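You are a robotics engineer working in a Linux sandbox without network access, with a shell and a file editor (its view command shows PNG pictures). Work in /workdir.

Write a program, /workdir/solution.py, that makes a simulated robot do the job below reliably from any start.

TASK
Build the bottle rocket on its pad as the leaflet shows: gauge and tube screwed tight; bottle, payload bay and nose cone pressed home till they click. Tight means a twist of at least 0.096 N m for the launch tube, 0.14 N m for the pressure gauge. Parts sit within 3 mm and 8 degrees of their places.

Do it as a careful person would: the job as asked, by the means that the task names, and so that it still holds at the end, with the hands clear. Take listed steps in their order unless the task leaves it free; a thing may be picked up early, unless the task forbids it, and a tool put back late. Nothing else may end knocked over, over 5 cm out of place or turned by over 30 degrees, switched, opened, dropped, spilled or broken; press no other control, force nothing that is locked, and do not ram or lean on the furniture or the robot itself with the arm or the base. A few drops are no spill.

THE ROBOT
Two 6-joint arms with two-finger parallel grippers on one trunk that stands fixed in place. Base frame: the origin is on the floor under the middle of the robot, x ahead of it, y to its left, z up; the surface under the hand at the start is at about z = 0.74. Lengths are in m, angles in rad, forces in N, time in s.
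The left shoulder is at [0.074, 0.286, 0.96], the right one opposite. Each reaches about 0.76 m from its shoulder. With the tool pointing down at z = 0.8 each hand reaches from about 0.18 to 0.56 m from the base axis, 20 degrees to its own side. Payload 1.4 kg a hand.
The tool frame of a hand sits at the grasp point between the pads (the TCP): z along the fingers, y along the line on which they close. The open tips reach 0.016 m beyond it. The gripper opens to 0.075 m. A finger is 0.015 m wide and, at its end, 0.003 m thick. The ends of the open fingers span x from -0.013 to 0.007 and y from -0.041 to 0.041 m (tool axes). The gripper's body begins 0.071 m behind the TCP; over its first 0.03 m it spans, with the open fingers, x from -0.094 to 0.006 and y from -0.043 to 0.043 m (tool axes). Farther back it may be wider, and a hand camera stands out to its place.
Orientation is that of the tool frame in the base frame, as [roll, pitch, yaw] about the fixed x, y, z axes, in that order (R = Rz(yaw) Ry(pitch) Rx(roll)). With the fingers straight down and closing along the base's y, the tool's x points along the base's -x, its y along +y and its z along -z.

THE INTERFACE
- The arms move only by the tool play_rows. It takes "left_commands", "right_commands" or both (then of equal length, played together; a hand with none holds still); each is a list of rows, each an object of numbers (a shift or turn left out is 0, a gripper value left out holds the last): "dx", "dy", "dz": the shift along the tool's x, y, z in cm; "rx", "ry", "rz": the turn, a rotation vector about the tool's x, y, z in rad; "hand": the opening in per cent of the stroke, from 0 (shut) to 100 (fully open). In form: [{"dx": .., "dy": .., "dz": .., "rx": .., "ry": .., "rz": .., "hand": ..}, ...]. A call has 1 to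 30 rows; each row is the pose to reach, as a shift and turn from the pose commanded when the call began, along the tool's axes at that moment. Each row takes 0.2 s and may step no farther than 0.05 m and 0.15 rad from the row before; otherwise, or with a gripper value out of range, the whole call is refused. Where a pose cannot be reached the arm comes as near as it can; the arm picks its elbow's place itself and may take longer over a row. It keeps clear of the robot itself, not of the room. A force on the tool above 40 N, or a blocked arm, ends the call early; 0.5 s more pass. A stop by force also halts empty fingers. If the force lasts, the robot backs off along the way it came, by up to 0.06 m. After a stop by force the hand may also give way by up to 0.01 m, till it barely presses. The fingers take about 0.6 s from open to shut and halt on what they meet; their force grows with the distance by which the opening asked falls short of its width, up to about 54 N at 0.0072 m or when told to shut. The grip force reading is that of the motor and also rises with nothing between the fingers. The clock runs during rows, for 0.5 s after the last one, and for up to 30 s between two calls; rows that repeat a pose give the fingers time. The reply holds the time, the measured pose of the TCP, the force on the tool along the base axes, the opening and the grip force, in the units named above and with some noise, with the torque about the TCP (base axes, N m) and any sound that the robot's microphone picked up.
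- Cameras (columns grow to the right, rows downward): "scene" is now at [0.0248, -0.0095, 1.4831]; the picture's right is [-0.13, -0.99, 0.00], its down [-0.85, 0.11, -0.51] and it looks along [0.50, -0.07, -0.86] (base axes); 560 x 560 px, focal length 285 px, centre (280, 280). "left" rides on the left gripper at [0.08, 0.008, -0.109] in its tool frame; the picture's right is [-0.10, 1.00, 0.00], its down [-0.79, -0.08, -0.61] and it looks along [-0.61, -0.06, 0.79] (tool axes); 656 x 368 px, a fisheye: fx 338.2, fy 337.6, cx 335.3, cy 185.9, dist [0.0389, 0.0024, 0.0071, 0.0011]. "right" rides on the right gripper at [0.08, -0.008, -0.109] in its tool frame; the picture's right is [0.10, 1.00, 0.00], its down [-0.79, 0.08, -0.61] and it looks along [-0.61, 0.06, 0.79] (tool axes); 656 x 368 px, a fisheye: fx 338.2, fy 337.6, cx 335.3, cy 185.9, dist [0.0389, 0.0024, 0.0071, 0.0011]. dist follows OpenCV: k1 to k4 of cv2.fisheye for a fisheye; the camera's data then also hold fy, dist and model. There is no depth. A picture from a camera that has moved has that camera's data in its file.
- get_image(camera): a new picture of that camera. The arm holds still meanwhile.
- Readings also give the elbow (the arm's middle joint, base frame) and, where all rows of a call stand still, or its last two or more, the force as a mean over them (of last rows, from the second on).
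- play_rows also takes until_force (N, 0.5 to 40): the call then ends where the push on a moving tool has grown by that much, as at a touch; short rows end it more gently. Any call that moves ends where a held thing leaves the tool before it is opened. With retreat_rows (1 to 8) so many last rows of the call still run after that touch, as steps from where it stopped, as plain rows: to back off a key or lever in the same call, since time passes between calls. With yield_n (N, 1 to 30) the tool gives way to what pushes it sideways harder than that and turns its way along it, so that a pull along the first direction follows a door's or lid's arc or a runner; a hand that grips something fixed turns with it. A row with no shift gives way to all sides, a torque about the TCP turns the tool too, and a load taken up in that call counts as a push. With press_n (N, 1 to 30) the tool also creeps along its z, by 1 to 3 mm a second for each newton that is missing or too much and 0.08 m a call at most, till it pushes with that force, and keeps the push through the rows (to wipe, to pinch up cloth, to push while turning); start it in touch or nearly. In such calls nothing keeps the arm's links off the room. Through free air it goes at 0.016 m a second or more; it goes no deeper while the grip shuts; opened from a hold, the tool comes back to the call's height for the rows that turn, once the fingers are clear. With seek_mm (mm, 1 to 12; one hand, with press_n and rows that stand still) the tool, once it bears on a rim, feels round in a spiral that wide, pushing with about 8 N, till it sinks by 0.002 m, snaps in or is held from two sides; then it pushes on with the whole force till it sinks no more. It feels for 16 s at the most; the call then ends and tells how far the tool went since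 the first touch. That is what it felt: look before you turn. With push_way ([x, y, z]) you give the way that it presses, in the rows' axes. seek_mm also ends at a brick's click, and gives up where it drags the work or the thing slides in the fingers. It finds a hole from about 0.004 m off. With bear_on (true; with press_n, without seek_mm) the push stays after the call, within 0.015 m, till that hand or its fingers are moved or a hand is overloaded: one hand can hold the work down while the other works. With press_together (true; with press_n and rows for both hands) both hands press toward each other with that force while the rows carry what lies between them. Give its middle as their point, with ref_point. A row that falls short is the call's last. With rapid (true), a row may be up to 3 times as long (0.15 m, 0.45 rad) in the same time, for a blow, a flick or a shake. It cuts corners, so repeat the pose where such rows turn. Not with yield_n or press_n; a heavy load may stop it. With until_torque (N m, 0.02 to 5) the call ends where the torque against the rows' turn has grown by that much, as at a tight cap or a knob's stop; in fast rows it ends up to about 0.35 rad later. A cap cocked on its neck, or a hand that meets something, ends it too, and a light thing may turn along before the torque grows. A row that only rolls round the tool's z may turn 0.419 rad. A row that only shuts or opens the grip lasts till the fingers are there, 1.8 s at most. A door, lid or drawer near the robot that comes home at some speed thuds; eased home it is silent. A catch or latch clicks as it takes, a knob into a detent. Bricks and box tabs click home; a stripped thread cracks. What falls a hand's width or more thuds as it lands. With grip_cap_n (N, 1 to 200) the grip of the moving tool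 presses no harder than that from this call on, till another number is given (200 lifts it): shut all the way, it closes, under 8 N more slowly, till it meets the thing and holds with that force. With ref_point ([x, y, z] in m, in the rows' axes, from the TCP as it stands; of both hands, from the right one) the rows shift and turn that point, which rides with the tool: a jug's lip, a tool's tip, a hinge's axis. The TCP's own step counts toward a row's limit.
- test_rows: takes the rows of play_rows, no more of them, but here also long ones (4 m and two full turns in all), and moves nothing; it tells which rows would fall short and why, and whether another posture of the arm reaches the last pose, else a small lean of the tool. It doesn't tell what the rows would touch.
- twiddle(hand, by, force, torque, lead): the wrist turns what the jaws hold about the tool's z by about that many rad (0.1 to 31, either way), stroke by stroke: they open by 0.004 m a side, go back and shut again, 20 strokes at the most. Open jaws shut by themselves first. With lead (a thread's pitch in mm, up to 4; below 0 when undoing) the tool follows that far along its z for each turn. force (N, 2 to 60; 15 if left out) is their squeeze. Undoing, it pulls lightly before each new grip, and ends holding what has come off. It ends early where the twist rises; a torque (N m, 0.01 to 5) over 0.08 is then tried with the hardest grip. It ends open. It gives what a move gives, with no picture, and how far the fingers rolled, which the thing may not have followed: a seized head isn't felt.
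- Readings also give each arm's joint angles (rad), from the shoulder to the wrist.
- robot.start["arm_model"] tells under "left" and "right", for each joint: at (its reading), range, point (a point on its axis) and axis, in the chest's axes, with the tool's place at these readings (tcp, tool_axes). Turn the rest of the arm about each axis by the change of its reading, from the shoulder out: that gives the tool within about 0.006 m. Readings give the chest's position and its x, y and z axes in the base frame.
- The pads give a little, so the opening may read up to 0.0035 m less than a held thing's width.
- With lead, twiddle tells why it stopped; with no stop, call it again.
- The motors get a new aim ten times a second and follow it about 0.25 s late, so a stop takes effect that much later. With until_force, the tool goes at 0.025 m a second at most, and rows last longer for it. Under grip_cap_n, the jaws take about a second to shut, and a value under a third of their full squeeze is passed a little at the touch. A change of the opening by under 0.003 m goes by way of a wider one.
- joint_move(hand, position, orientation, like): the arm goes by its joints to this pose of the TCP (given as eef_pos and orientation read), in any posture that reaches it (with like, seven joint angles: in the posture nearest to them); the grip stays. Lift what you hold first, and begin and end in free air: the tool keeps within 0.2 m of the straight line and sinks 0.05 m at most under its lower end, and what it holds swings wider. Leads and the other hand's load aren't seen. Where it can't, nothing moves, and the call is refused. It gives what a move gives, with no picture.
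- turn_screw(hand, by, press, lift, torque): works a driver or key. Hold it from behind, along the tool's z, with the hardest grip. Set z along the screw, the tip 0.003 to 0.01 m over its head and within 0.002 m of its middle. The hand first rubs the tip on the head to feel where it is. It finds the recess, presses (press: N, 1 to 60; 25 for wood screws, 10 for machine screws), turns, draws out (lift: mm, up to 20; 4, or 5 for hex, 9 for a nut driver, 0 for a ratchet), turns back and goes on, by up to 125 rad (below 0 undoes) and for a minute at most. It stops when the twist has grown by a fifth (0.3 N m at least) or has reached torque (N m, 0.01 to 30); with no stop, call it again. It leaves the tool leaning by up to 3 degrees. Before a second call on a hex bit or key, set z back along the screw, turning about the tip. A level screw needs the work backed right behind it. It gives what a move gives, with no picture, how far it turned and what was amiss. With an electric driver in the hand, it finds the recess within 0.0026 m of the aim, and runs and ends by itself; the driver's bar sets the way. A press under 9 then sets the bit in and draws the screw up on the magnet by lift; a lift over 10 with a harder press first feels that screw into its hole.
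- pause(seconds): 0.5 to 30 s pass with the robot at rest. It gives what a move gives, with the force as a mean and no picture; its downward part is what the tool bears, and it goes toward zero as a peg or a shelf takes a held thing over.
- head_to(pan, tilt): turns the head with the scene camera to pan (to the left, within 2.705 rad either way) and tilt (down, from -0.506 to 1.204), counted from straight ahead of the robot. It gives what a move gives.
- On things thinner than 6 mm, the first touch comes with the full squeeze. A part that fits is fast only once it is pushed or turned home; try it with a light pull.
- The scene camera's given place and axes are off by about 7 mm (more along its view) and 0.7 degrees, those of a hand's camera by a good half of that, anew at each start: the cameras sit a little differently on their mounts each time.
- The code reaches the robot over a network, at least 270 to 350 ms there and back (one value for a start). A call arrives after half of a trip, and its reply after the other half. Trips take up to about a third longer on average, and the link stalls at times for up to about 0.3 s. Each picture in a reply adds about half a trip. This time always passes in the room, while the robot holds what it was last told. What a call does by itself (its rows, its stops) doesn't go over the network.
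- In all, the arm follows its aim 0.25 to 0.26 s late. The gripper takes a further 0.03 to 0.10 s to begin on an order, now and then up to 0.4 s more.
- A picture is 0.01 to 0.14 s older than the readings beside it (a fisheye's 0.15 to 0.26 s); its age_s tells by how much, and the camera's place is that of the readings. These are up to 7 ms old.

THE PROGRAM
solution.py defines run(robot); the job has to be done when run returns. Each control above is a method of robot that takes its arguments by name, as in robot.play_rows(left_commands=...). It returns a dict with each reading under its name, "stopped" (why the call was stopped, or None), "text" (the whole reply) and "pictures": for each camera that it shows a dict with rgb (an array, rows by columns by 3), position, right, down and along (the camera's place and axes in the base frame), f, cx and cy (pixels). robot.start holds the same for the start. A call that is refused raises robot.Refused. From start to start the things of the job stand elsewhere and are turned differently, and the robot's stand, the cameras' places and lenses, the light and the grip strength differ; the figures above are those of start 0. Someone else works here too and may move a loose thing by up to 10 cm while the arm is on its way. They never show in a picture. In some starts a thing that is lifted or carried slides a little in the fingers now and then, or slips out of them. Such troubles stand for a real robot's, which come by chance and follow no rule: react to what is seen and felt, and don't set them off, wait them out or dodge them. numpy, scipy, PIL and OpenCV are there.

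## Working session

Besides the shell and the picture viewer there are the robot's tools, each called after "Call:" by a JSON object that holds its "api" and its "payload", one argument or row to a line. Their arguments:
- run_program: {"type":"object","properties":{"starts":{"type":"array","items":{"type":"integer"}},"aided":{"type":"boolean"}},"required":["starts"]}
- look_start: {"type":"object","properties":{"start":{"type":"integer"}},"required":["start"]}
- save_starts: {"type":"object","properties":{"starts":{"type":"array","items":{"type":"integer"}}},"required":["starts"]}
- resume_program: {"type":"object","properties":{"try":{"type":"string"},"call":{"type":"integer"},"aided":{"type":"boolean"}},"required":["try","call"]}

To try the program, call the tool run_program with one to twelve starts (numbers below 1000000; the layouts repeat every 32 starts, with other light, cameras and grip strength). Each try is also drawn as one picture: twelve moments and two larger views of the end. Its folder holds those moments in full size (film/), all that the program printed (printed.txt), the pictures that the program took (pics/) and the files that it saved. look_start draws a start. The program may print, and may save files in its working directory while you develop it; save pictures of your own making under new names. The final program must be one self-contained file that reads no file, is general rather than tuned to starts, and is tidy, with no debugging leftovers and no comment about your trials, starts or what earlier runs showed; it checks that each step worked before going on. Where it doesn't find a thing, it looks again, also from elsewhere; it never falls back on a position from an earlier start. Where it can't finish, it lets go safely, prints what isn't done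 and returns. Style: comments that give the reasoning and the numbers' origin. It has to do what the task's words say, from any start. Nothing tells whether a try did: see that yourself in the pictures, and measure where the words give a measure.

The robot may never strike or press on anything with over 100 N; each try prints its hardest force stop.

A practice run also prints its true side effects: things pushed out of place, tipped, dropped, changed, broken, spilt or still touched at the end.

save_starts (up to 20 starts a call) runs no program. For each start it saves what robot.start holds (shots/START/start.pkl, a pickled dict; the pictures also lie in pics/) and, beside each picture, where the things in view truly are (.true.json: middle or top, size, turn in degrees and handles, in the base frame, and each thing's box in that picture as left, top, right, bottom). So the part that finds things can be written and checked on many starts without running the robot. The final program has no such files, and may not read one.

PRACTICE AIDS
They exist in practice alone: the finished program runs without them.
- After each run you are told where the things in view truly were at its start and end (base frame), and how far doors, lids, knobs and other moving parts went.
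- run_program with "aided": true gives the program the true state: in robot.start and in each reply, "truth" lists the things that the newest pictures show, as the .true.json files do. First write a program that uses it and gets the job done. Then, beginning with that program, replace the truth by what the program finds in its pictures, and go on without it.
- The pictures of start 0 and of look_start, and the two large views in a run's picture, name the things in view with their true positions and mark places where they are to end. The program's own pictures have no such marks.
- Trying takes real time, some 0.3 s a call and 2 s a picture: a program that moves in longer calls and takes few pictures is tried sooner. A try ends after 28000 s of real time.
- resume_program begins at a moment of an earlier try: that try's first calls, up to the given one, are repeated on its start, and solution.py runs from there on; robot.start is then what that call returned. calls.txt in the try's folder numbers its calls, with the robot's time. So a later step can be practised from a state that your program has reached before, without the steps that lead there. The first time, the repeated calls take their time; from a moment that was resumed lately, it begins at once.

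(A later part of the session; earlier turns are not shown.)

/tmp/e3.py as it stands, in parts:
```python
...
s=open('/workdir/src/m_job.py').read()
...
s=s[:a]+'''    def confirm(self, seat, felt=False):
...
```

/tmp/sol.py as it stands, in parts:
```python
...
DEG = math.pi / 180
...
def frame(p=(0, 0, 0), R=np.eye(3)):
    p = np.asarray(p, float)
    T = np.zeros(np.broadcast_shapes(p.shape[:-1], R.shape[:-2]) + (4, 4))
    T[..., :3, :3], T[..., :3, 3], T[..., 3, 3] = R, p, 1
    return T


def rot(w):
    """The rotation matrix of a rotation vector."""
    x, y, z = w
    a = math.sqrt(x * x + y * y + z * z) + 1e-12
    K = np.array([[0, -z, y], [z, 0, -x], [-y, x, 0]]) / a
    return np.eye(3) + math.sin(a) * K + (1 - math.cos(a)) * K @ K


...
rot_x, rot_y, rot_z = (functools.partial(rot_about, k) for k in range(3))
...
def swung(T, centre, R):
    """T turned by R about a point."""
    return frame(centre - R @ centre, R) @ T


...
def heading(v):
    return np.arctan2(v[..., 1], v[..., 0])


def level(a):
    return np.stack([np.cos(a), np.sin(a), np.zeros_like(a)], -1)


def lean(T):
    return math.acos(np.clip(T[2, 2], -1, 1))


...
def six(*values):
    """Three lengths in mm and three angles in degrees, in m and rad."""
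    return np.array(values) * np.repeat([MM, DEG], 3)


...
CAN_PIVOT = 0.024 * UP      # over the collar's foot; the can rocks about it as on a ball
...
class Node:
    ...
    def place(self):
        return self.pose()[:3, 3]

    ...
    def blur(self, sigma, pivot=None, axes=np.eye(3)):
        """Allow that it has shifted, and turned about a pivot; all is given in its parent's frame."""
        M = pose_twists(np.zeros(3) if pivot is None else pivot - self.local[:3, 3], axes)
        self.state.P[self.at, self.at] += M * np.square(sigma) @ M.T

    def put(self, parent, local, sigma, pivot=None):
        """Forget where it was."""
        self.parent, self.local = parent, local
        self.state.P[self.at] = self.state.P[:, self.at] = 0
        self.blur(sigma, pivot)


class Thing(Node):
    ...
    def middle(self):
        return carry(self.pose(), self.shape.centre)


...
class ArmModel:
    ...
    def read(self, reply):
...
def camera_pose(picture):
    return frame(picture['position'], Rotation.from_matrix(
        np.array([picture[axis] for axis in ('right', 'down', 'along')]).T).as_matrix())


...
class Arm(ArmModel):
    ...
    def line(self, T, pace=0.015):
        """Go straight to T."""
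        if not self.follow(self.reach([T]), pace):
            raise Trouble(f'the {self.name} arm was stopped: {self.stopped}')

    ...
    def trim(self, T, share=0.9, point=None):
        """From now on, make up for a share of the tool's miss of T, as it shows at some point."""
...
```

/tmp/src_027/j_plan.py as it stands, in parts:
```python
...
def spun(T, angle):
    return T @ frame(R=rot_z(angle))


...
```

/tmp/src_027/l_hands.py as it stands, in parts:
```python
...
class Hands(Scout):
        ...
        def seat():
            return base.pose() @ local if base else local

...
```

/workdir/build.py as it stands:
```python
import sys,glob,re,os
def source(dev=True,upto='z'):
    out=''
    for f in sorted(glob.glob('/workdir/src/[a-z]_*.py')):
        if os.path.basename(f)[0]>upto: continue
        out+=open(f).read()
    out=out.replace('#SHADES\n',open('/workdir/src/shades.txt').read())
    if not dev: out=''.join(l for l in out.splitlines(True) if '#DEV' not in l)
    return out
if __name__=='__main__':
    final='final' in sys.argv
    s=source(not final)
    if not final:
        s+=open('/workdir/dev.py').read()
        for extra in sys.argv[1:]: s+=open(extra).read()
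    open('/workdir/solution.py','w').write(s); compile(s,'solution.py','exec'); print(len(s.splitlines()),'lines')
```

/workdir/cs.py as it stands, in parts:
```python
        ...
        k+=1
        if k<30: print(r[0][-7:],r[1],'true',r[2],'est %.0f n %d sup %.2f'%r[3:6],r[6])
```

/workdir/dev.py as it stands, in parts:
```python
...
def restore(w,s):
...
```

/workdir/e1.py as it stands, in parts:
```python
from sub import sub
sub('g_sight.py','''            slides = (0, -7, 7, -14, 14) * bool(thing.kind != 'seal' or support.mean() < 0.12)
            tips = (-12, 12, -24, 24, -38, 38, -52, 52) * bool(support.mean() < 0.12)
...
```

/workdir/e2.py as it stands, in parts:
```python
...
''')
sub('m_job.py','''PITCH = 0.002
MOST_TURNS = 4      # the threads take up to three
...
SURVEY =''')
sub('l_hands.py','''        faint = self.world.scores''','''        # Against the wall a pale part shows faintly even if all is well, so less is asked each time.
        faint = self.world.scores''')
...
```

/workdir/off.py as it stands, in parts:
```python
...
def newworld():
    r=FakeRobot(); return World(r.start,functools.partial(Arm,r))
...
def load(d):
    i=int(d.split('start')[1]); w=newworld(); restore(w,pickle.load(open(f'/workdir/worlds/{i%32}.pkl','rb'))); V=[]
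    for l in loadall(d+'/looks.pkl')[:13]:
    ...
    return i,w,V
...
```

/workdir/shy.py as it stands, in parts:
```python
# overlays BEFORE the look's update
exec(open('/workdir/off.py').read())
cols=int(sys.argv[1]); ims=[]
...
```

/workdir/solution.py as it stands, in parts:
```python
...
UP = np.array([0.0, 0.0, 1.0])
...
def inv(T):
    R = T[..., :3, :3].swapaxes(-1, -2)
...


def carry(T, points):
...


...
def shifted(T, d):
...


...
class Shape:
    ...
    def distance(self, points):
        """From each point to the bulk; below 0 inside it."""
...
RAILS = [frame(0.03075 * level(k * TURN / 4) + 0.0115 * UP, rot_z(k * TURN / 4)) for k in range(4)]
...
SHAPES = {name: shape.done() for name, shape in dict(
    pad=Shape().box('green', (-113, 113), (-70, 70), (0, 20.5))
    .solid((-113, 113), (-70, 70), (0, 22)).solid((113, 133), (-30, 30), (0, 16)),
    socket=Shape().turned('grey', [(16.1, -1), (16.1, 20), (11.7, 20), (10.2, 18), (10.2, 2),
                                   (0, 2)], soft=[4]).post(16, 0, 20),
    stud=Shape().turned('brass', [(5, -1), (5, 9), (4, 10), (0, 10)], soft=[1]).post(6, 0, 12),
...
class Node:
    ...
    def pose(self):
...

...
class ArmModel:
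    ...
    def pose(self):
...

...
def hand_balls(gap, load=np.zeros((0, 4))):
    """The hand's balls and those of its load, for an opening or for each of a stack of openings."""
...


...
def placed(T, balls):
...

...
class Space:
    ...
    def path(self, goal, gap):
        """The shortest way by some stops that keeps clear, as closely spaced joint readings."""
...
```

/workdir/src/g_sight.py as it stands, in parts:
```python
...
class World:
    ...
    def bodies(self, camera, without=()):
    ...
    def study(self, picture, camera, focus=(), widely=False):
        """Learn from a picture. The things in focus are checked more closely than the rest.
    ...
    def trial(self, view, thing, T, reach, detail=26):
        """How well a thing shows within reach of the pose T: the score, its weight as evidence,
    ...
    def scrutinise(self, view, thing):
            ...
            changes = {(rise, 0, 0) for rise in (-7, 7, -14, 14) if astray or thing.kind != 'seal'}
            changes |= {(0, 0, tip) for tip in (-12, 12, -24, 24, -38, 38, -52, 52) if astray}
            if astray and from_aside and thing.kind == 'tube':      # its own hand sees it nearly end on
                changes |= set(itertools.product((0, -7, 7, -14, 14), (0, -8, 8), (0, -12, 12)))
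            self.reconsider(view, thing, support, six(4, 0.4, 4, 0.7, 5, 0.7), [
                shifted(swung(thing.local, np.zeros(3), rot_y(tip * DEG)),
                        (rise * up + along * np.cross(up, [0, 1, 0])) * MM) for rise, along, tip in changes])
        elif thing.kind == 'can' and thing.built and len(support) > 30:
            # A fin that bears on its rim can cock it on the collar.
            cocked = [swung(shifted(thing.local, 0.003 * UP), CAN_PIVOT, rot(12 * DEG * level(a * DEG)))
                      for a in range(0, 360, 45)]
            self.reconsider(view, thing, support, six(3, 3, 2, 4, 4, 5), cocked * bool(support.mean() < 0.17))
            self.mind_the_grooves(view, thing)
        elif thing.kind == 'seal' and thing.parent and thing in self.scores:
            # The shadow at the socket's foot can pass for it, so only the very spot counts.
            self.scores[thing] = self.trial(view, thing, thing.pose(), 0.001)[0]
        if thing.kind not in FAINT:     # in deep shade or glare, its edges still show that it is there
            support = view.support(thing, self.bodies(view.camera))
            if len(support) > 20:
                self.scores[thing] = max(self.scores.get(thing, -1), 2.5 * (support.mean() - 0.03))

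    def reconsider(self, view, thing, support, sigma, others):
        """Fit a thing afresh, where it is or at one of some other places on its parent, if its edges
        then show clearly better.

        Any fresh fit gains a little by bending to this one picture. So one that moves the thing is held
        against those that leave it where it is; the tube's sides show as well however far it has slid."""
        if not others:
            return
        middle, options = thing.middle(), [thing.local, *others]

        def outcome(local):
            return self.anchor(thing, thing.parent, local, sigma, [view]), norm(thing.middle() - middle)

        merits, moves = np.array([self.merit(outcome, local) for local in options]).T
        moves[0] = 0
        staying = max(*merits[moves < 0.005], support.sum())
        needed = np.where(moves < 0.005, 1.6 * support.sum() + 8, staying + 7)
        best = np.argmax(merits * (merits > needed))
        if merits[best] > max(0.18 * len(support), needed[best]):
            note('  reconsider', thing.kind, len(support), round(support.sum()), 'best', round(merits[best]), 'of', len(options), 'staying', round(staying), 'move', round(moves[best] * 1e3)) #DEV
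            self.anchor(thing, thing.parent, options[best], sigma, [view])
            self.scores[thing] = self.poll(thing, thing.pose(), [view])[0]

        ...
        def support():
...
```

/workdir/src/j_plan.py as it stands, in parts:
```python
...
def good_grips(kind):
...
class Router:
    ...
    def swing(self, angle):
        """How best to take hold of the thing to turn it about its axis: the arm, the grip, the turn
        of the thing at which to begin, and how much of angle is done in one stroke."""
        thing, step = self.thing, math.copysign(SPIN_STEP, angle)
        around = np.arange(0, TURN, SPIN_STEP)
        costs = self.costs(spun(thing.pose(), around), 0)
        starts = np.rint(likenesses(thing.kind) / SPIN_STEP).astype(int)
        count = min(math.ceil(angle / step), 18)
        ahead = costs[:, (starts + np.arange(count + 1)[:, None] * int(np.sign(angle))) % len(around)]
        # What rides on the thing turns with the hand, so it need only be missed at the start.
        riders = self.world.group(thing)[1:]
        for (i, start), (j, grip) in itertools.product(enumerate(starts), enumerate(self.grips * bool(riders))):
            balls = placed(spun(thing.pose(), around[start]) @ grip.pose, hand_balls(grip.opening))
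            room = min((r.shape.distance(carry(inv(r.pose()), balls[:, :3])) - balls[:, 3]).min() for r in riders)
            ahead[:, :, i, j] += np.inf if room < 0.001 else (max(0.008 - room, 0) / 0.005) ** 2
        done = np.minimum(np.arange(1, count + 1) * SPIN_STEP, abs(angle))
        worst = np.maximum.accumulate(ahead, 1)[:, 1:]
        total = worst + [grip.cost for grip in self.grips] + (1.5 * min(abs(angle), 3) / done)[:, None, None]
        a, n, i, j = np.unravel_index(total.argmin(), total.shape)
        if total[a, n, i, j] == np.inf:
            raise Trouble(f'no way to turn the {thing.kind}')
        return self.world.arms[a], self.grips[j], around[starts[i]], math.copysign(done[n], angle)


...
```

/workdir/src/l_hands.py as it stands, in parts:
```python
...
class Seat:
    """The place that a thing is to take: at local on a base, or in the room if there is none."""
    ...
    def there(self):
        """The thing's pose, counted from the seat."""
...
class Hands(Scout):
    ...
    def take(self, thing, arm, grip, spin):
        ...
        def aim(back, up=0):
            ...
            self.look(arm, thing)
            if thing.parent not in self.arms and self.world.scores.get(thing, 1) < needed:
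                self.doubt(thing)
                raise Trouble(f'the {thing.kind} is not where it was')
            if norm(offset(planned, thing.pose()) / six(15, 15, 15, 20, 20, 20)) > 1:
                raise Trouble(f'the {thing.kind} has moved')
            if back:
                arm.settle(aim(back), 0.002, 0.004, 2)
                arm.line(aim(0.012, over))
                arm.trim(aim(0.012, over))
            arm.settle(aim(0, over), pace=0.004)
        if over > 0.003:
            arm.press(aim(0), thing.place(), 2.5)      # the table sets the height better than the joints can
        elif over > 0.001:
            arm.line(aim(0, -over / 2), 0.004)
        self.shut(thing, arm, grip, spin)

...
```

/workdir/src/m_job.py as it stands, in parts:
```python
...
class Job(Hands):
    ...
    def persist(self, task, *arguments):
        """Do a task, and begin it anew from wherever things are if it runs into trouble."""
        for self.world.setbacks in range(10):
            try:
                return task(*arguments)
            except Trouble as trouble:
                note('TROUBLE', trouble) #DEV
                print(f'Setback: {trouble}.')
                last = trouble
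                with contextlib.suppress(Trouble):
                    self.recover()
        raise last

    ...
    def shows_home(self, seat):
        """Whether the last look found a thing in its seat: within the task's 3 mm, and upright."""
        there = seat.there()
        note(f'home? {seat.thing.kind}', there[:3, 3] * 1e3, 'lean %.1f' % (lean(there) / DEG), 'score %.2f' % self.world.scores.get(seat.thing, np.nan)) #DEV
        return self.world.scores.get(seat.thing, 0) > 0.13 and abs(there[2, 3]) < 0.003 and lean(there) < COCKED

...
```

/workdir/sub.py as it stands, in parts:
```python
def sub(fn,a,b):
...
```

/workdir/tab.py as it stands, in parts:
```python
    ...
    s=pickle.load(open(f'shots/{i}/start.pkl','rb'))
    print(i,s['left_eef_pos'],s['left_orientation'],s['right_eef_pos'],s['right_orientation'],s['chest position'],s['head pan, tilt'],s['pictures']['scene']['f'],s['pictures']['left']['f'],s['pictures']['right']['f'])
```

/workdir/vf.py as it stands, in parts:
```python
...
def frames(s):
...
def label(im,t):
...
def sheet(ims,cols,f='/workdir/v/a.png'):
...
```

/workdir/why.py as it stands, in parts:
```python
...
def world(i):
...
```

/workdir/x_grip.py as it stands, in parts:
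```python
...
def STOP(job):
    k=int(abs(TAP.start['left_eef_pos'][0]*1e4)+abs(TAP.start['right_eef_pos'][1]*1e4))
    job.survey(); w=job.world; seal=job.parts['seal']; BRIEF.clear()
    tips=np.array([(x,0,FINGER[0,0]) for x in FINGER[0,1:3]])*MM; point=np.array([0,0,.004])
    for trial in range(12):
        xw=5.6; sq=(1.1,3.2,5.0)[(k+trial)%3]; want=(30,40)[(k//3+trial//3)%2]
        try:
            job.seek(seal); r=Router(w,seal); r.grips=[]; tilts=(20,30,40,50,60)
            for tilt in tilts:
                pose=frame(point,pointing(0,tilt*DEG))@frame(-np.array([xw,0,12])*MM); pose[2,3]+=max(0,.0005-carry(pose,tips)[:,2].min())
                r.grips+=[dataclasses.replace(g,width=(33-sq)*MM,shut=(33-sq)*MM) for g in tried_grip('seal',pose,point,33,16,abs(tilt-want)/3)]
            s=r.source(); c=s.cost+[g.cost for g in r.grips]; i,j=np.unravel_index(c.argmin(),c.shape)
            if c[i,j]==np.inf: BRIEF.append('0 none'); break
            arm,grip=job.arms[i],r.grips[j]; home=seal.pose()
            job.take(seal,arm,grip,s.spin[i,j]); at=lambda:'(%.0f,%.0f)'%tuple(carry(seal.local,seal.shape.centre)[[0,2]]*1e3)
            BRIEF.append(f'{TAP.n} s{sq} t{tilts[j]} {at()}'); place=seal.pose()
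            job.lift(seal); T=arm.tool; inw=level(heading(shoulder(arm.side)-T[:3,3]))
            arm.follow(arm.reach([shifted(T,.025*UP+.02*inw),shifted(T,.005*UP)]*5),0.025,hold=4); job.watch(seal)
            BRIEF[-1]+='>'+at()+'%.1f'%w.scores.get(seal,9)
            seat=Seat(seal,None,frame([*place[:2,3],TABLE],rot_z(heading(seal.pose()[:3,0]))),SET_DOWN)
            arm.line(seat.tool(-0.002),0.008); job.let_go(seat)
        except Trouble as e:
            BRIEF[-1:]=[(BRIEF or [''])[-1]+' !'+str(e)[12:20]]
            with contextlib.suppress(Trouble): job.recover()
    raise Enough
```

View /workdir/v/b.png

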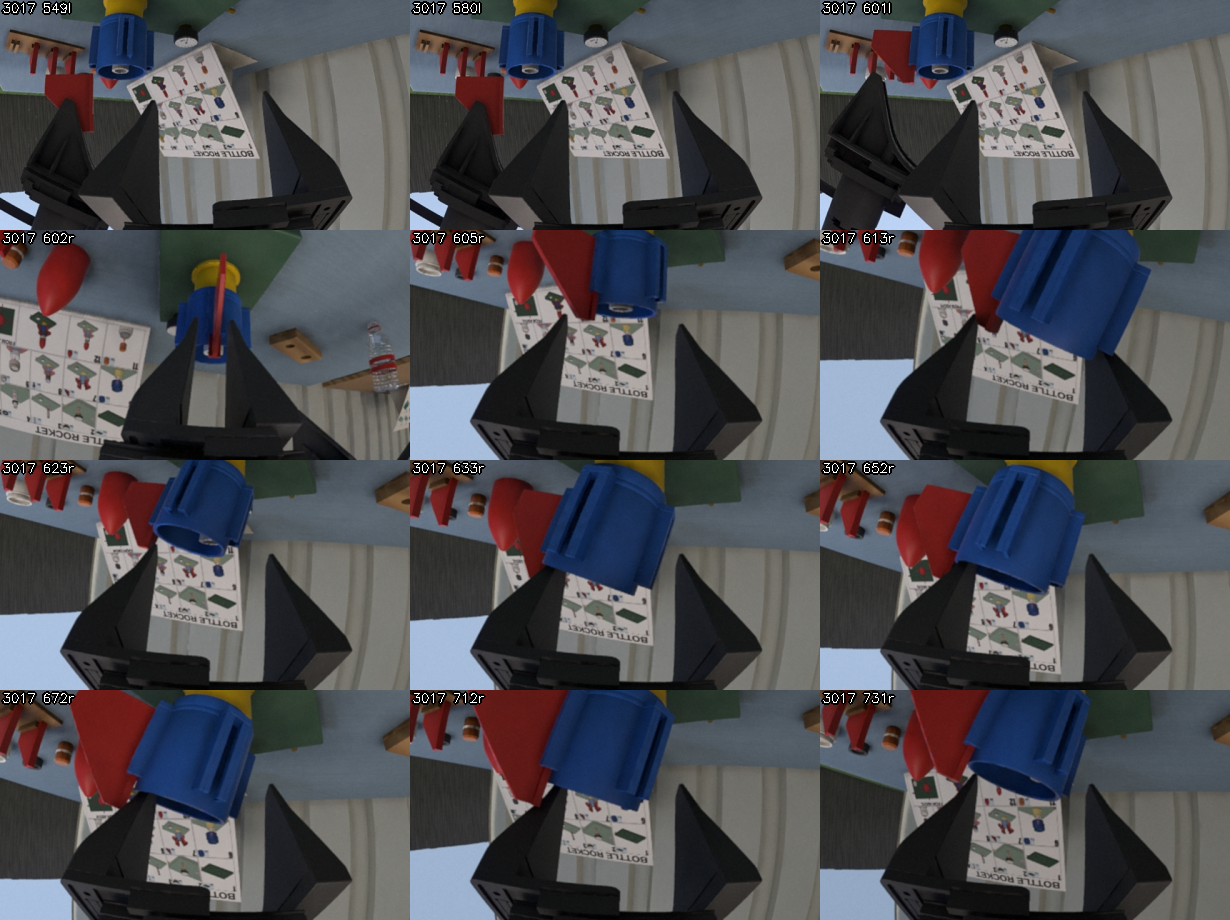

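View /workdir/v/a.png

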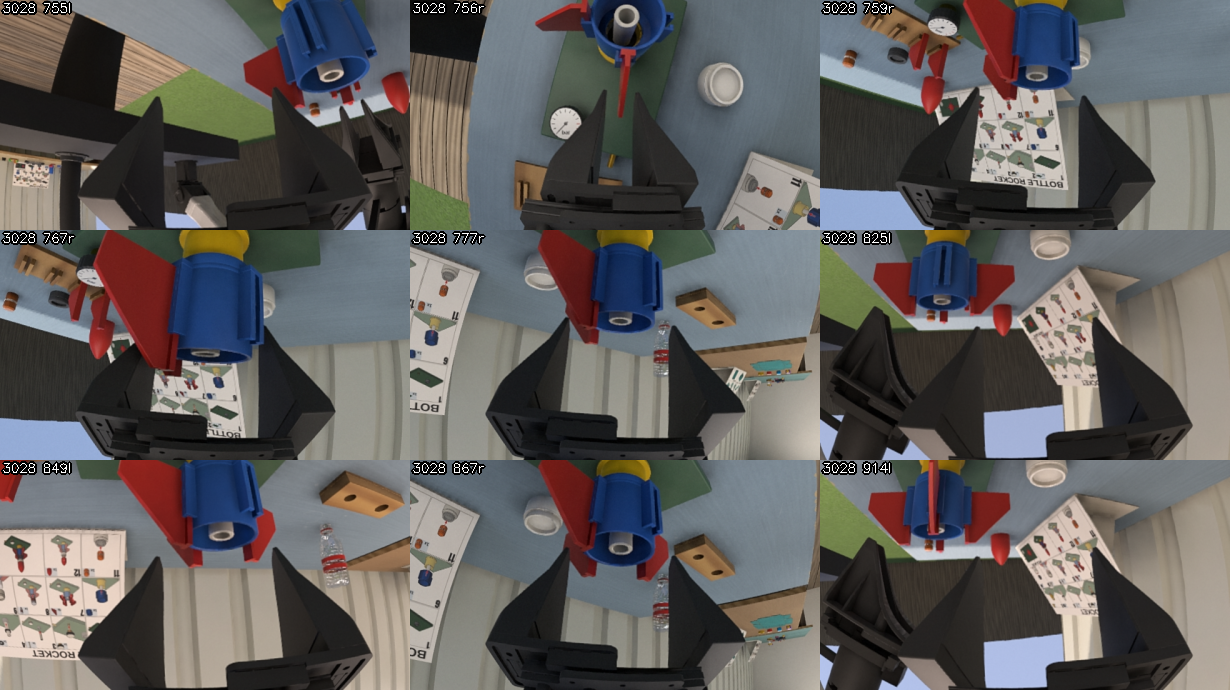

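```bash
cd /workdir; export OMP_NUM_THREADS=1 OPENBLAS_NUM_THREADS=1; cp -r src old/src_065; grep -n "def __init__(self, world, thing, held_by" -A24 src/j_plan.py; grep -n "CAN_PIVOT =" -B1 -A1 src/*.py; cat > /tmp/r.py <<'E'
import sys; sys.path.insert(0,'/workdir')
from solution import *
for g in good_grips('can'):
    ax=(g.pose[:3,:3].T@UP); out=[]
    for up in (0,.005,.007,.009):
        b=placed(shifted(g.pose,up*UP),hand_balls(g.opening))
        r=sorted((SHAPES['fin'].distance(carry(inv(R),b[:,:3]))-b[:,3]).min()*1e3 for R in RAILS)
        out.append('%.1f/%.1f'%(r[0],r[2]))
    print(round(math.degrees(math.atan2(-ax[0],-ax[2]))),out)
E
python3 /tmp/r.py
```

```text
163:    def __init__(self, world, thing, held_by=None, odd=False):
164-        """held_by is the grip in which the thing is now. With odd, odd grips may be used to take it."""
165-        self.world, self.thing, self.in_hand = world, thing, bool(held_by)
166-        extra = []
167-        if held_by:
168-            extra = [dataclasses.replace(held_by, pose=inv(thing.local), cost=0)]
169-        elif odd:
170-            self.grips = odd_grips(thing.kind)
171-            costs = self.source().cost + [grip.cost for grip in self.grips]
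172-            best = {}       # for each arm and each way of the tool
173-            for arm, i in zip(*np.unravel_index(np.argsort(costs, None)[:np.isfinite(costs).sum()], costs.shape)):
174-                best.setdefault((arm, *self.grips[i].pose[:3, 1:3].ravel().round(2)), i)
175-            extra = [self.grips[i] for i in set(best.values())]
176-        self.grips = good_grips(thing.kind) + extra
177-        if thing.kind == 'can' and world.parts['bottle'].built:
178-            self.grips = forks()
179-
180-    def costs(self, poses, rise):
181-        """What it costs each arm to hold the thing at some poses with each grip, to draw back from
182-        there, and to lift it. The cost grows from 0 as a joint nears its end or the hand an obstacle."""
183-        grips = self.grips
184-        tools = poses[..., None, :, :] @ np.array([grip.pose for grip in grips])
185-        back = tools @ frame([[0, 0, -grip.back] for grip in grips])
186-        gaps = np.broadcast_to([grip.opening for grip in grips], tools.shape[:-2])
187-        costs = np.full((2, *gaps.shape), np.inf)
src/c_parts.py-16-STAND_HOLE = frame([-0.05, 0, 0.006])
src/c_parts.py:17:CAN_PIVOT = 0.024 * UP      # over the collar's foot; the can rocks about it as on a ball
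src/c_parts.py-18-RAILS = [frame(0.03075 * level(k * TURN / 4) + 0.0115 * UP, rot_z(k * TURN / 4)) for k in range(4)]
-40 ['-2.4/13.9', '-1.1/13.9', '-0.7/13.9', '-0.7/13.9']
-30 ['-0.9/14.5', '-0.3/14.5', '-0.3/14.5', '0.1/14.5']
-20 ['0.4/15.3', '0.7/15.3', '0.7/15.3', '0.7/15.3']
-10 ['2.0/16.3', '2.2/16.3', '3.1/16.3', '4.5/16.3']
0 ['4.2/17.5', '5.4/17.5', '5.8/17.5', '5.8/17.5']
10 ['5.1/16.9', '6.7/16.9', '7.3/16.9', '7.3/17.2']
20 ['7.9/13.7', '9.3/14.7', '9.4/14.7', '9.8/14.8']
30 ['10.5/11.6', '11.3/11.8', '12.0/12.2', '12.7/12.7']
40 ['7.9/13.8', '8.1/13.8', '8.6/13.8', '9.3/13.8']
50 ['6.0/13.4', '6.4/13.4', '6.5/13.4', '6.7/13.4']
60 ['1.6/13.3', '3.9/13.3', '5.2/13.3', '5.8/13.3']
70 ['0.5/13.4', '0.6/13.4', '1.1/13.4', '2.0/13.4']
```

```bash
cd /workdir; python3 - <<'E'
from vf import *
for f in frames(3017):
    if 600<f[0]<790:
        c=f[3]; sg=1 if f[1]=='left' else -1
        R=np.array([c['right'],c['down'],c['along']]).T; Rm=np.array([[-.1*sg,1,0],[-.79,-.08*sg,-.61],[-.61,-.06*sg,.79]]).T
        T=R@Rm.T; p=np.array(c['position'])-T@[.08,.008*sg,-.109]
        print(f[0],f[1][0],(p*1e3).round(),'tilt %.0f roll %.0f yaw %.0f'%(-np.degrees(np.arctan2(T[2,0],-T[2,2])),np.degrees(np.arcsin(T[2,1])),np.degrees(np.arctan2(T[1,1],T[0,1]))-90))
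F={f[0]:f for f in frames(3017)}
sheet([label(cv2.imread(F[n][2])[:260,100:560],str(n)) for n in (602,605,613,623,643,663)],3)
E
awk '$1>=556 && $1<=582' runs/065_start3017/calls.txt | tr '\n' ';'; grep -h "reconsider can" runs/06[0-3]*/log.txt | head -20
```

```text
601 l [531. 133. 935.] tilt 49 roll -2 yaw -42
602 r [456. -30. 879.] tilt 28 roll 1 yaw 15
605 r [494.  19. 891.] tilt 50 roll -0 yaw -28
613 r [536. -24. 870.] tilt 54 roll -4 yaw -30
623 r [494.  19. 888.] tilt 50 roll -0 yaw -28
633 r [531.  -0. 857.] tilt 50 roll 0 yaw -28
643 r [498.  12. 896.] tilt 40 roll -0 yaw -28
652 r [532.  -2. 858.] tilt 39 roll -0 yaw -27
663 r [499.  10. 893.] tilt 39 roll -0 yaw -27
672 r [532.  -2. 858.] tilt 40 roll 1 yaw -27
682 r [493.  11. 890.] tilt 49 roll 0 yaw -26
692 r [532.  -6. 859.] tilt 50 roll 0 yaw -26
703 r [492.   9. 886.] tilt 49 roll 0 yaw -26
712 r [533.  -3. 865.] tilt 51 roll 2 yaw -26
722 r [497.   6. 896.] tilt 40 roll -1 yaw -26
731 r [531.  -8. 872.] tilt 41 roll -0 yaw -27
742 r [496.   9. 894.] tilt 39 roll -0 yaw -26
750 r [529.   0. 853.] tilt 39 roll 0 yaw -28
760 r [498.   9. 891.] tilt 40 roll -1 yaw -28
769 r [530.  -1. 854.] tilt 40 roll 0 yaw -27
781 l [495.  11. 906.] tilt 42 roll -3 yaw -26
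556 927.4 s play_rows;557 928.4 s play_rows;558 929.5 s play_rows;559 930.5 s play_rows;560 930.9 s get_image;561 933.1 s play_rows;562 934.2 s play_rows;563 935.2 s play_rows;564 936.2 s play_rows;565 937.3 s play_rows;566 944.2 s play_rows;567 945.4 s play_rows;568 947.3 s play_rows;569 949.1 s play_rows;570 949.5 s get_image;571 952.0 s play_rows;572 953.0 s play_rows;573 954.5 s play_rows;574 956.3 s play_rows;575 957.3 s play_rows;576 958.4 s play_rows;577 959.5 s play_rows;578 960.5 s play_rows;579 960.8 s get_image;580 963.3 s play_rows;581 964.3 s play_rows;582 965.4 s play_rows;[370]   reconsider can 139 12 best 32 of 52 staying 32 move 0
[354]   reconsider can 141 14 best 33 of 52 staying 33 move 0
```

View /workdir/v/a.png

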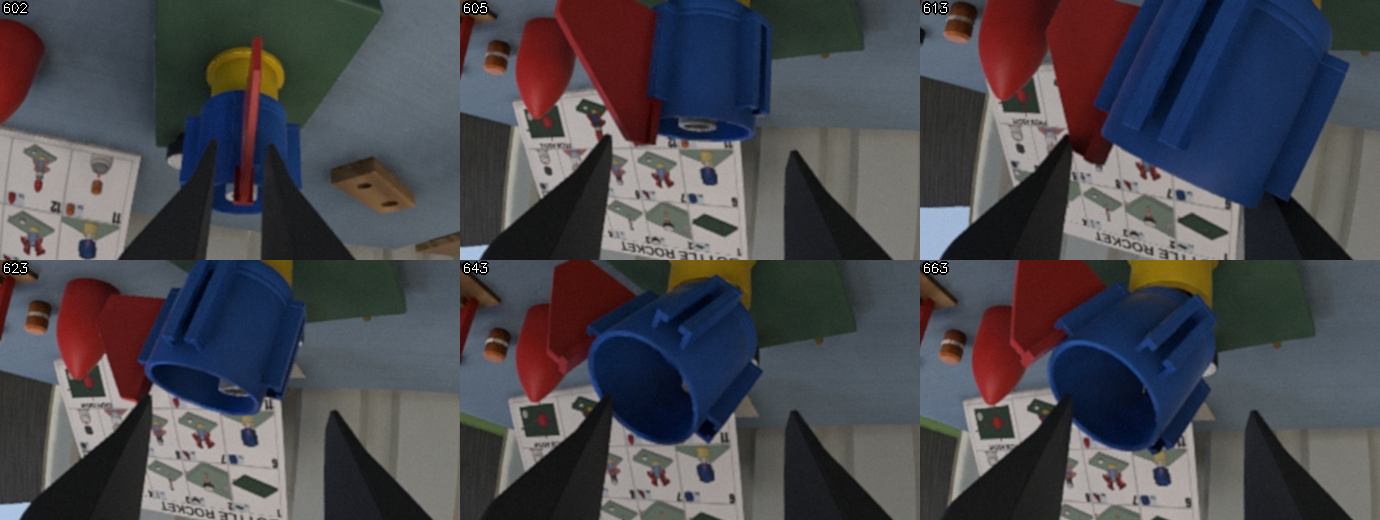

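```bash
cd /workdir; export OMP_NUM_THREADS=1 OPENBLAS_NUM_THREADS=1; cat > /tmp/p.py <<'E'
from sub import sub
sub('j_plan.py', "(max(0.008 - room, 0) / 0.005) ** 2", "(max(0.012 - room, 0) / 0.003) ** 2")
sub('j_plan.py', """        # What rides on the thing turns with the hand, so it need only be missed at the start.
""", """        # What rides on the thing turns with the hand, so it need only be missed at the start; but by
        # the 12 mm that sticking joints may stray, since a finger that meets a fin upsets the can.
""")
sub('l_hands.py', """                arm.line(aim(0.012, over))
                arm.trim(aim(0.012, over))
""", """                # Between the fins there is little room, so the hand is steered more often there.
                for left in np.linspace(back, 0.012, 5 if thing.built else 2)[1:]:
                    arm.line(aim(left, over))
                    arm.trim(aim(left, over), 0.7 if thing.built else 0.9)
""")
sub('g_sight.py', """            # A fin that bears on its rim can cock it on the collar.
            cocked = [swung(shifted(thing.local, 0.003 * UP), CAN_PIVOT, rot(12 * DEG * level(a * DEG)))
                      for a in range(0, 360, 45)]
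            self.reconsider(view, thing, support, six(3, 3, 2, 4, 4, 5), cocked * bool(support.mean() < 0.17))
""", """            if support.mean() < 0.17:
                self.reconsider(view, thing, support, six(3, 3, 2, 4, 4, 5), self.upsets(view, thing))
""")
sub('g_sight.py', """    def reconsider(self, view""", '''    def upsets(self, view, can):
        """Places on the collar to which the can may have been pushed. A fin that bears on its rim cocks
        it by some 12 degrees. A finger can turn it too, and tip it until it leans on the tube."""

        def cocked(local, tilt, step):
            return [swung(shifted(local, 0.003 * UP), CAN_PIVOT, rot(tilt * DEG * level(a * DEG)))
                    for a in range(0, 360, step)]

        turned = [spun(can.seat.local, heading(can.seat.there()[:3, 0]) + turn * DEG)
                  for turn in range(-60, 61, 15) if self.setbacks]
        worse = turned + [T for local in turned for tilt in (13, 24) for T in cocked(local, tilt, 30)]
        worse.sort(key=lambda T: -self.trial(view, can, can.parent.pose() @ T, 0.003, 16)[0])
        return cocked(can.local, 12, 45) + worse[:10]

    def reconsider(self, view''')
sub('m_job.py', "for self.world.setbacks in range(10):", "for self.world.setbacks in range(14):")
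E
python3 /tmp/p.py; cat > y7.py <<'E'
exec(open('/workdir/off.py').read())
import vf
w=newworld(); restore(w,pickle.load(open('/workdir/worlds/9.pkl','rb'))); P=w.parts
for k in ('gauge','seal'): P[k].found=False
P['tube'].put(P['socket'],frame(.004*UP),six(.4,.4,.4,.4,.4,1)); P['collar'].put(P['tube'],frame(-.004*UP),six(.4,.4,.4,.4,.4,1))
can=P['can']; yaw=heading(P['pad'].pose()[:3,0]); can.seat=Seat(can,P['collar'],frame(.038*UP),None)
can.put(P['collar'],frame(.038*UP,rot_z(-163*DEG-yaw)),six(.4,.4,.4,.4,.4,6)); can.built=True
w.fins[0].put(can,RAILS[0],six(.4,.4,.4,.4,.4,1)); w.fins[0].built=True
P['pad'].blur(six(15,15,5,0,0,2)); a=w.arms[1]; a.camera.blur(six(3,3,3,.7,.7,.7))
F={f[0]:f for f in vf.frames(3017)}
for n in (562,575,602,602,605,613,623,633,643,663,682,703,722,742):
    c=dict(F[n][3]); c['rgb']=cv2.imread(F[n][2])[...,::-1].copy(); R=camera_pose(c)@inv(a.camera_mount)
    a.read({'right_eef_pos':R[:3,3],'right_orientation':Rotation.from_matrix(R[:3,:3]).as_euler('xyz'),'right_finger_gap':.075 if n>602 else .02,'right_wrist_force':np.zeros(3),'right_moment':np.zeros(3)})
    w.setbacks=int(n>613); t0=time.time(); v=w.study(c,a.camera,[can]); s=v.support(can,w.bodies(a.camera))
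    print(n,'lean %.0f dir %.0f head %.0f'%(lean(can.pose())/DEG,heading(can.pose()[:3,2])/DEG,heading(can.pose()[:3,0])/DEG),(can.middle()-P['tube'].place())*1e3,'sup %.2f'%s.mean(),len(s),'score %.2f'%w.scores.get(can,9),'%.1fs'%(time.time()-t0))
E
timeout 100 python3 y7.py 2>&1 | tail -30
```

```text
562 lean 0 dir 101 head -165 [ 0.1 -0.1 65.6] sup 0.20 158 score 0.73 0.4s
575 lean 0 dir 89 head -165 [ 0.3 -0.3 65.7] sup 0.25 158 score 0.76 0.3s
602 lean 0 dir 70 head -165 [ 0.3 -0.4 65.7] sup 0.32 97 score 0.80 0.3s
602 lean 0 dir 67 head -165 [ 0.4 -0.4 65.7] sup 0.32 101 score 0.77 0.3s
605 lean 1 dir -52 head -163 [-0.2 -1.  65.6] sup 0.17 118 score 0.85 1.2s
613 lean 1 dir -56 head -163 [-0.2 -1.1 65.8] sup -0.01 64 score 0.61 1.0s
623 lean 14 dir -140 head -102 [-7.2 -7.8 68.3] sup 0.18 153 score 0.81 3.0s
633 lean 14 dir -140 head -102 [-6.8 -7.8 68. ] sup -0.01 167 score 0.66 3.0s
643 lean 14 dir -140 head -102 [-6.7 -7.7 68. ] sup -0.01 171 score 0.52 2.9s
663 lean 14 dir -140 head -102 [-6.7 -7.7 68. ] sup -0.02 180 score 0.39 3.0s
682 lean 14 dir -140 head -102 [-6.7 -7.7 67.9] sup -0.02 150 score 0.43 3.0s
703 lean 14 dir -141 head -102 [-6.7 -7.7 68. ] sup 0.03 167 score 0.64 3.0s
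722 lean 14 dir -140 head -102 [-6.7 -7.7 67.9] sup -0.01 192 score 0.52 2.9s
742 lean 14 dir -140 head -102 [-6.7 -7.6 67.9] sup 0.02 197 score 0.33 2.9s
```

```bash
cd /workdir; export OMP_NUM_THREADS=1 OPENBLAS_NUM_THREADS=1; python3 build.py final; python3 /tmp/undef.py; awk 'length>120' solution.py; diff old/final_065.py solution.py; wc -l solution.py; python3 -c "import ast;ast.parse(open('solution.py').read())"
```

```text
2990 lines
undefined set()
unused {'_'}
attr unused set()
attr undefined set()
1320,1323c1320,1321
<             # A fin that bears on its rim can cock it on the collar.
<             cocked = [swung(shifted(thing.local, 0.003 * UP), CAN_PIVOT, rot(12 * DEG * level(a * DEG)))
<                       for a in range(0, 360, 45)]
<             self.reconsider(view, thing, support, six(3, 3, 2, 4, 4, 5), cocked * bool(support.mean() < 0.17))
---
>             if support.mean() < 0.17:
>                 self.reconsider(view, thing, support, six(3, 3, 2, 4, 4, 5), self.upsets(view, thing))
1332a1331,1344
>     def upsets(self, view, can):
>         """Places on the collar to which the can may have been pushed. A fin that bears on its rim cocks
>         it by some 12 degrees. A finger can turn it too, and tip it until it leans on the tube."""
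> 
>         def cocked(local, tilt, step):
>             return [swung(shifted(local, 0.003 * UP), CAN_PIVOT, rot(tilt * DEG * level(a * DEG)))
>                     for a in range(0, 360, step)]
> 
>         turned = [spun(can.seat.local, heading(can.seat.there()[:3, 0]) + turn * DEG)
>                   for turn in range(-60, 61, 15) if self.setbacks]
>         worse = turned + [T for local in turned for tilt in (13, 24) for T in cocked(local, tilt, 30)]
>         worse.sort(key=lambda T: -self.trial(view, can, can.parent.pose() @ T, 0.003, 16)[0])
>         return cocked(can.local, 12, 45) + worse[:10]
> 
2100c2112,2113
<         # What rides on the thing turns with the hand, so it need only be missed at the start.
---
>         # What rides on the thing turns with the hand, so it need only be missed at the start; but by
>         # the 12 mm that sticking joints may stray, since a finger that meets a fin upsets the can.
2105c2118
<             ahead[:, :, i, j] += np.inf if room < 0.001 else (max(0.008 - room, 0) / 0.005) ** 2
---
>             ahead[:, :, i, j] += np.inf if room < 0.001 else (max(0.012 - room, 0) / 0.003) ** 2
2364,2365c2377,2380
<                 arm.line(aim(0.012, over))
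<                 arm.trim(aim(0.012, over))
---
>                 # Between the fins there is little room, so the hand is steered more often there.
>                 for left in np.linspace(back, 0.012, 5 if thing.built else 2)[1:]:
>                     arm.line(aim(left, over))
>                     arm.trim(aim(left, over), 0.7 if thing.built else 0.9)
2638c2653
<         for self.world.setbacks in range(10):
---
>         for self.world.setbacks in range(14):
2990 solution.py
```

```bash
cd /workdir; export OMP_NUM_THREADS=1 OPENBLAS_NUM_THREADS=1; cp solution.py old/final_066.py; rm -rf old/src_066; cp -r src old/src_066; sed -n 2352,2392p solution.py; (timeout 50 python3 ks.py 9 > /tmp/k9.txt 2>&1 & timeout 50 python3 ks.py 20 > /tmp/k20.txt 2>&1 & wait); tail -n 6 /tmp/k9.txt /tmp/k20.txt; cmp solution.py old/final_066.py
```

```text
    def take(self, thing, arm, grip, spin):
        """Close the hand on a thing. It is looked at on the way, as it may have been moved."""
        planned = thing.pose()

        def aim(back, up=0):
            return shifted(spun(thing.pose(), spin) @ grip.pose @ frame([0, 0, -back]), up * UP)

        # Fingers that stand on the table can't be steered, so the hand is brought in line above it.
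        balls = placed(aim(0), hand_balls(grip.opening))
        over = max(self.world.ground(thing.place()) + 0.0045 - (balls[:, 2] - balls[:, 3]).min(), 0)
        # A pale part hardly shows against the wall. So it takes proof of absence to doubt a part that is
        # in a holder, and ever more to doubt a loose one again.
        needed = UNSEEN if thing.parent else 0.2 - 0.1 * min(self.world.setbacks, 3)
        arm.opening = grip.opening
        self.travel(arm, aim(grip.back))
        for back in (grip.back, 0):
            self.look(arm, thing)
            if thing.parent not in self.arms and self.world.scores.get(thing, 1) < needed:
                self.doubt(thing)
                raise Trouble(f'the {thing.kind} is not where it was')
            if norm(offset(planned, thing.pose()) / six(15, 15, 15, 20, 20, 20)) > 1:
                raise Trouble(f'the {thing.kind} has moved')
            if back:
                arm.settle(aim(back), 0.002, 0.004, 2)
                # Between the fins there is little room, so the hand is steered more often there.
                for left in np.linspace(back, 0.012, 5 if thing.built else 2)[1:]:
                    arm.line(aim(left, over))
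                    arm.trim(aim(left, over), 0.7 if thing.built else 0.9)
            arm.settle(aim(0, over), pace=0.004)
        if over > 0.003:
            arm.press(aim(0), thing.place(), 2.5)      # the table sets the height better than the joints can
        elif over > 0.001:
            arm.line(aim(0, -over / 2), 0.004)
        self.shut(thing, arm, grip, spin)

    def take_in_place(self, seat, angle):
        """Take hold of a part where it sits. Returns the arm, and how much of angle it can turn it by."""
        arm, grip, spin, part = Router(self.world, seat.thing).swing(angle)
        self.take(seat.thing, arm, grip, spin)
        seat.local, seat.aside = spun(seat.local, heading(seat.there()[:3, 0])), 0
==> /tmp/k9.txt <==
9 ok {'calls': 682, 'rows': 2970, 'looks': 233, 'gauge': 28, 'tube': 7} 16s | tc -90 False; tc -30 False; tc -90 False; tc -30 False; tc -90 False; tc -30 False

==> /tmp/k20.txt <==
20 ok {'calls': 525, 'rows': 2532, 'looks': 202, 'gauge': 7, 'tube': 6} 17s | tc 80 False; tc 90 False; tc 30 False
```

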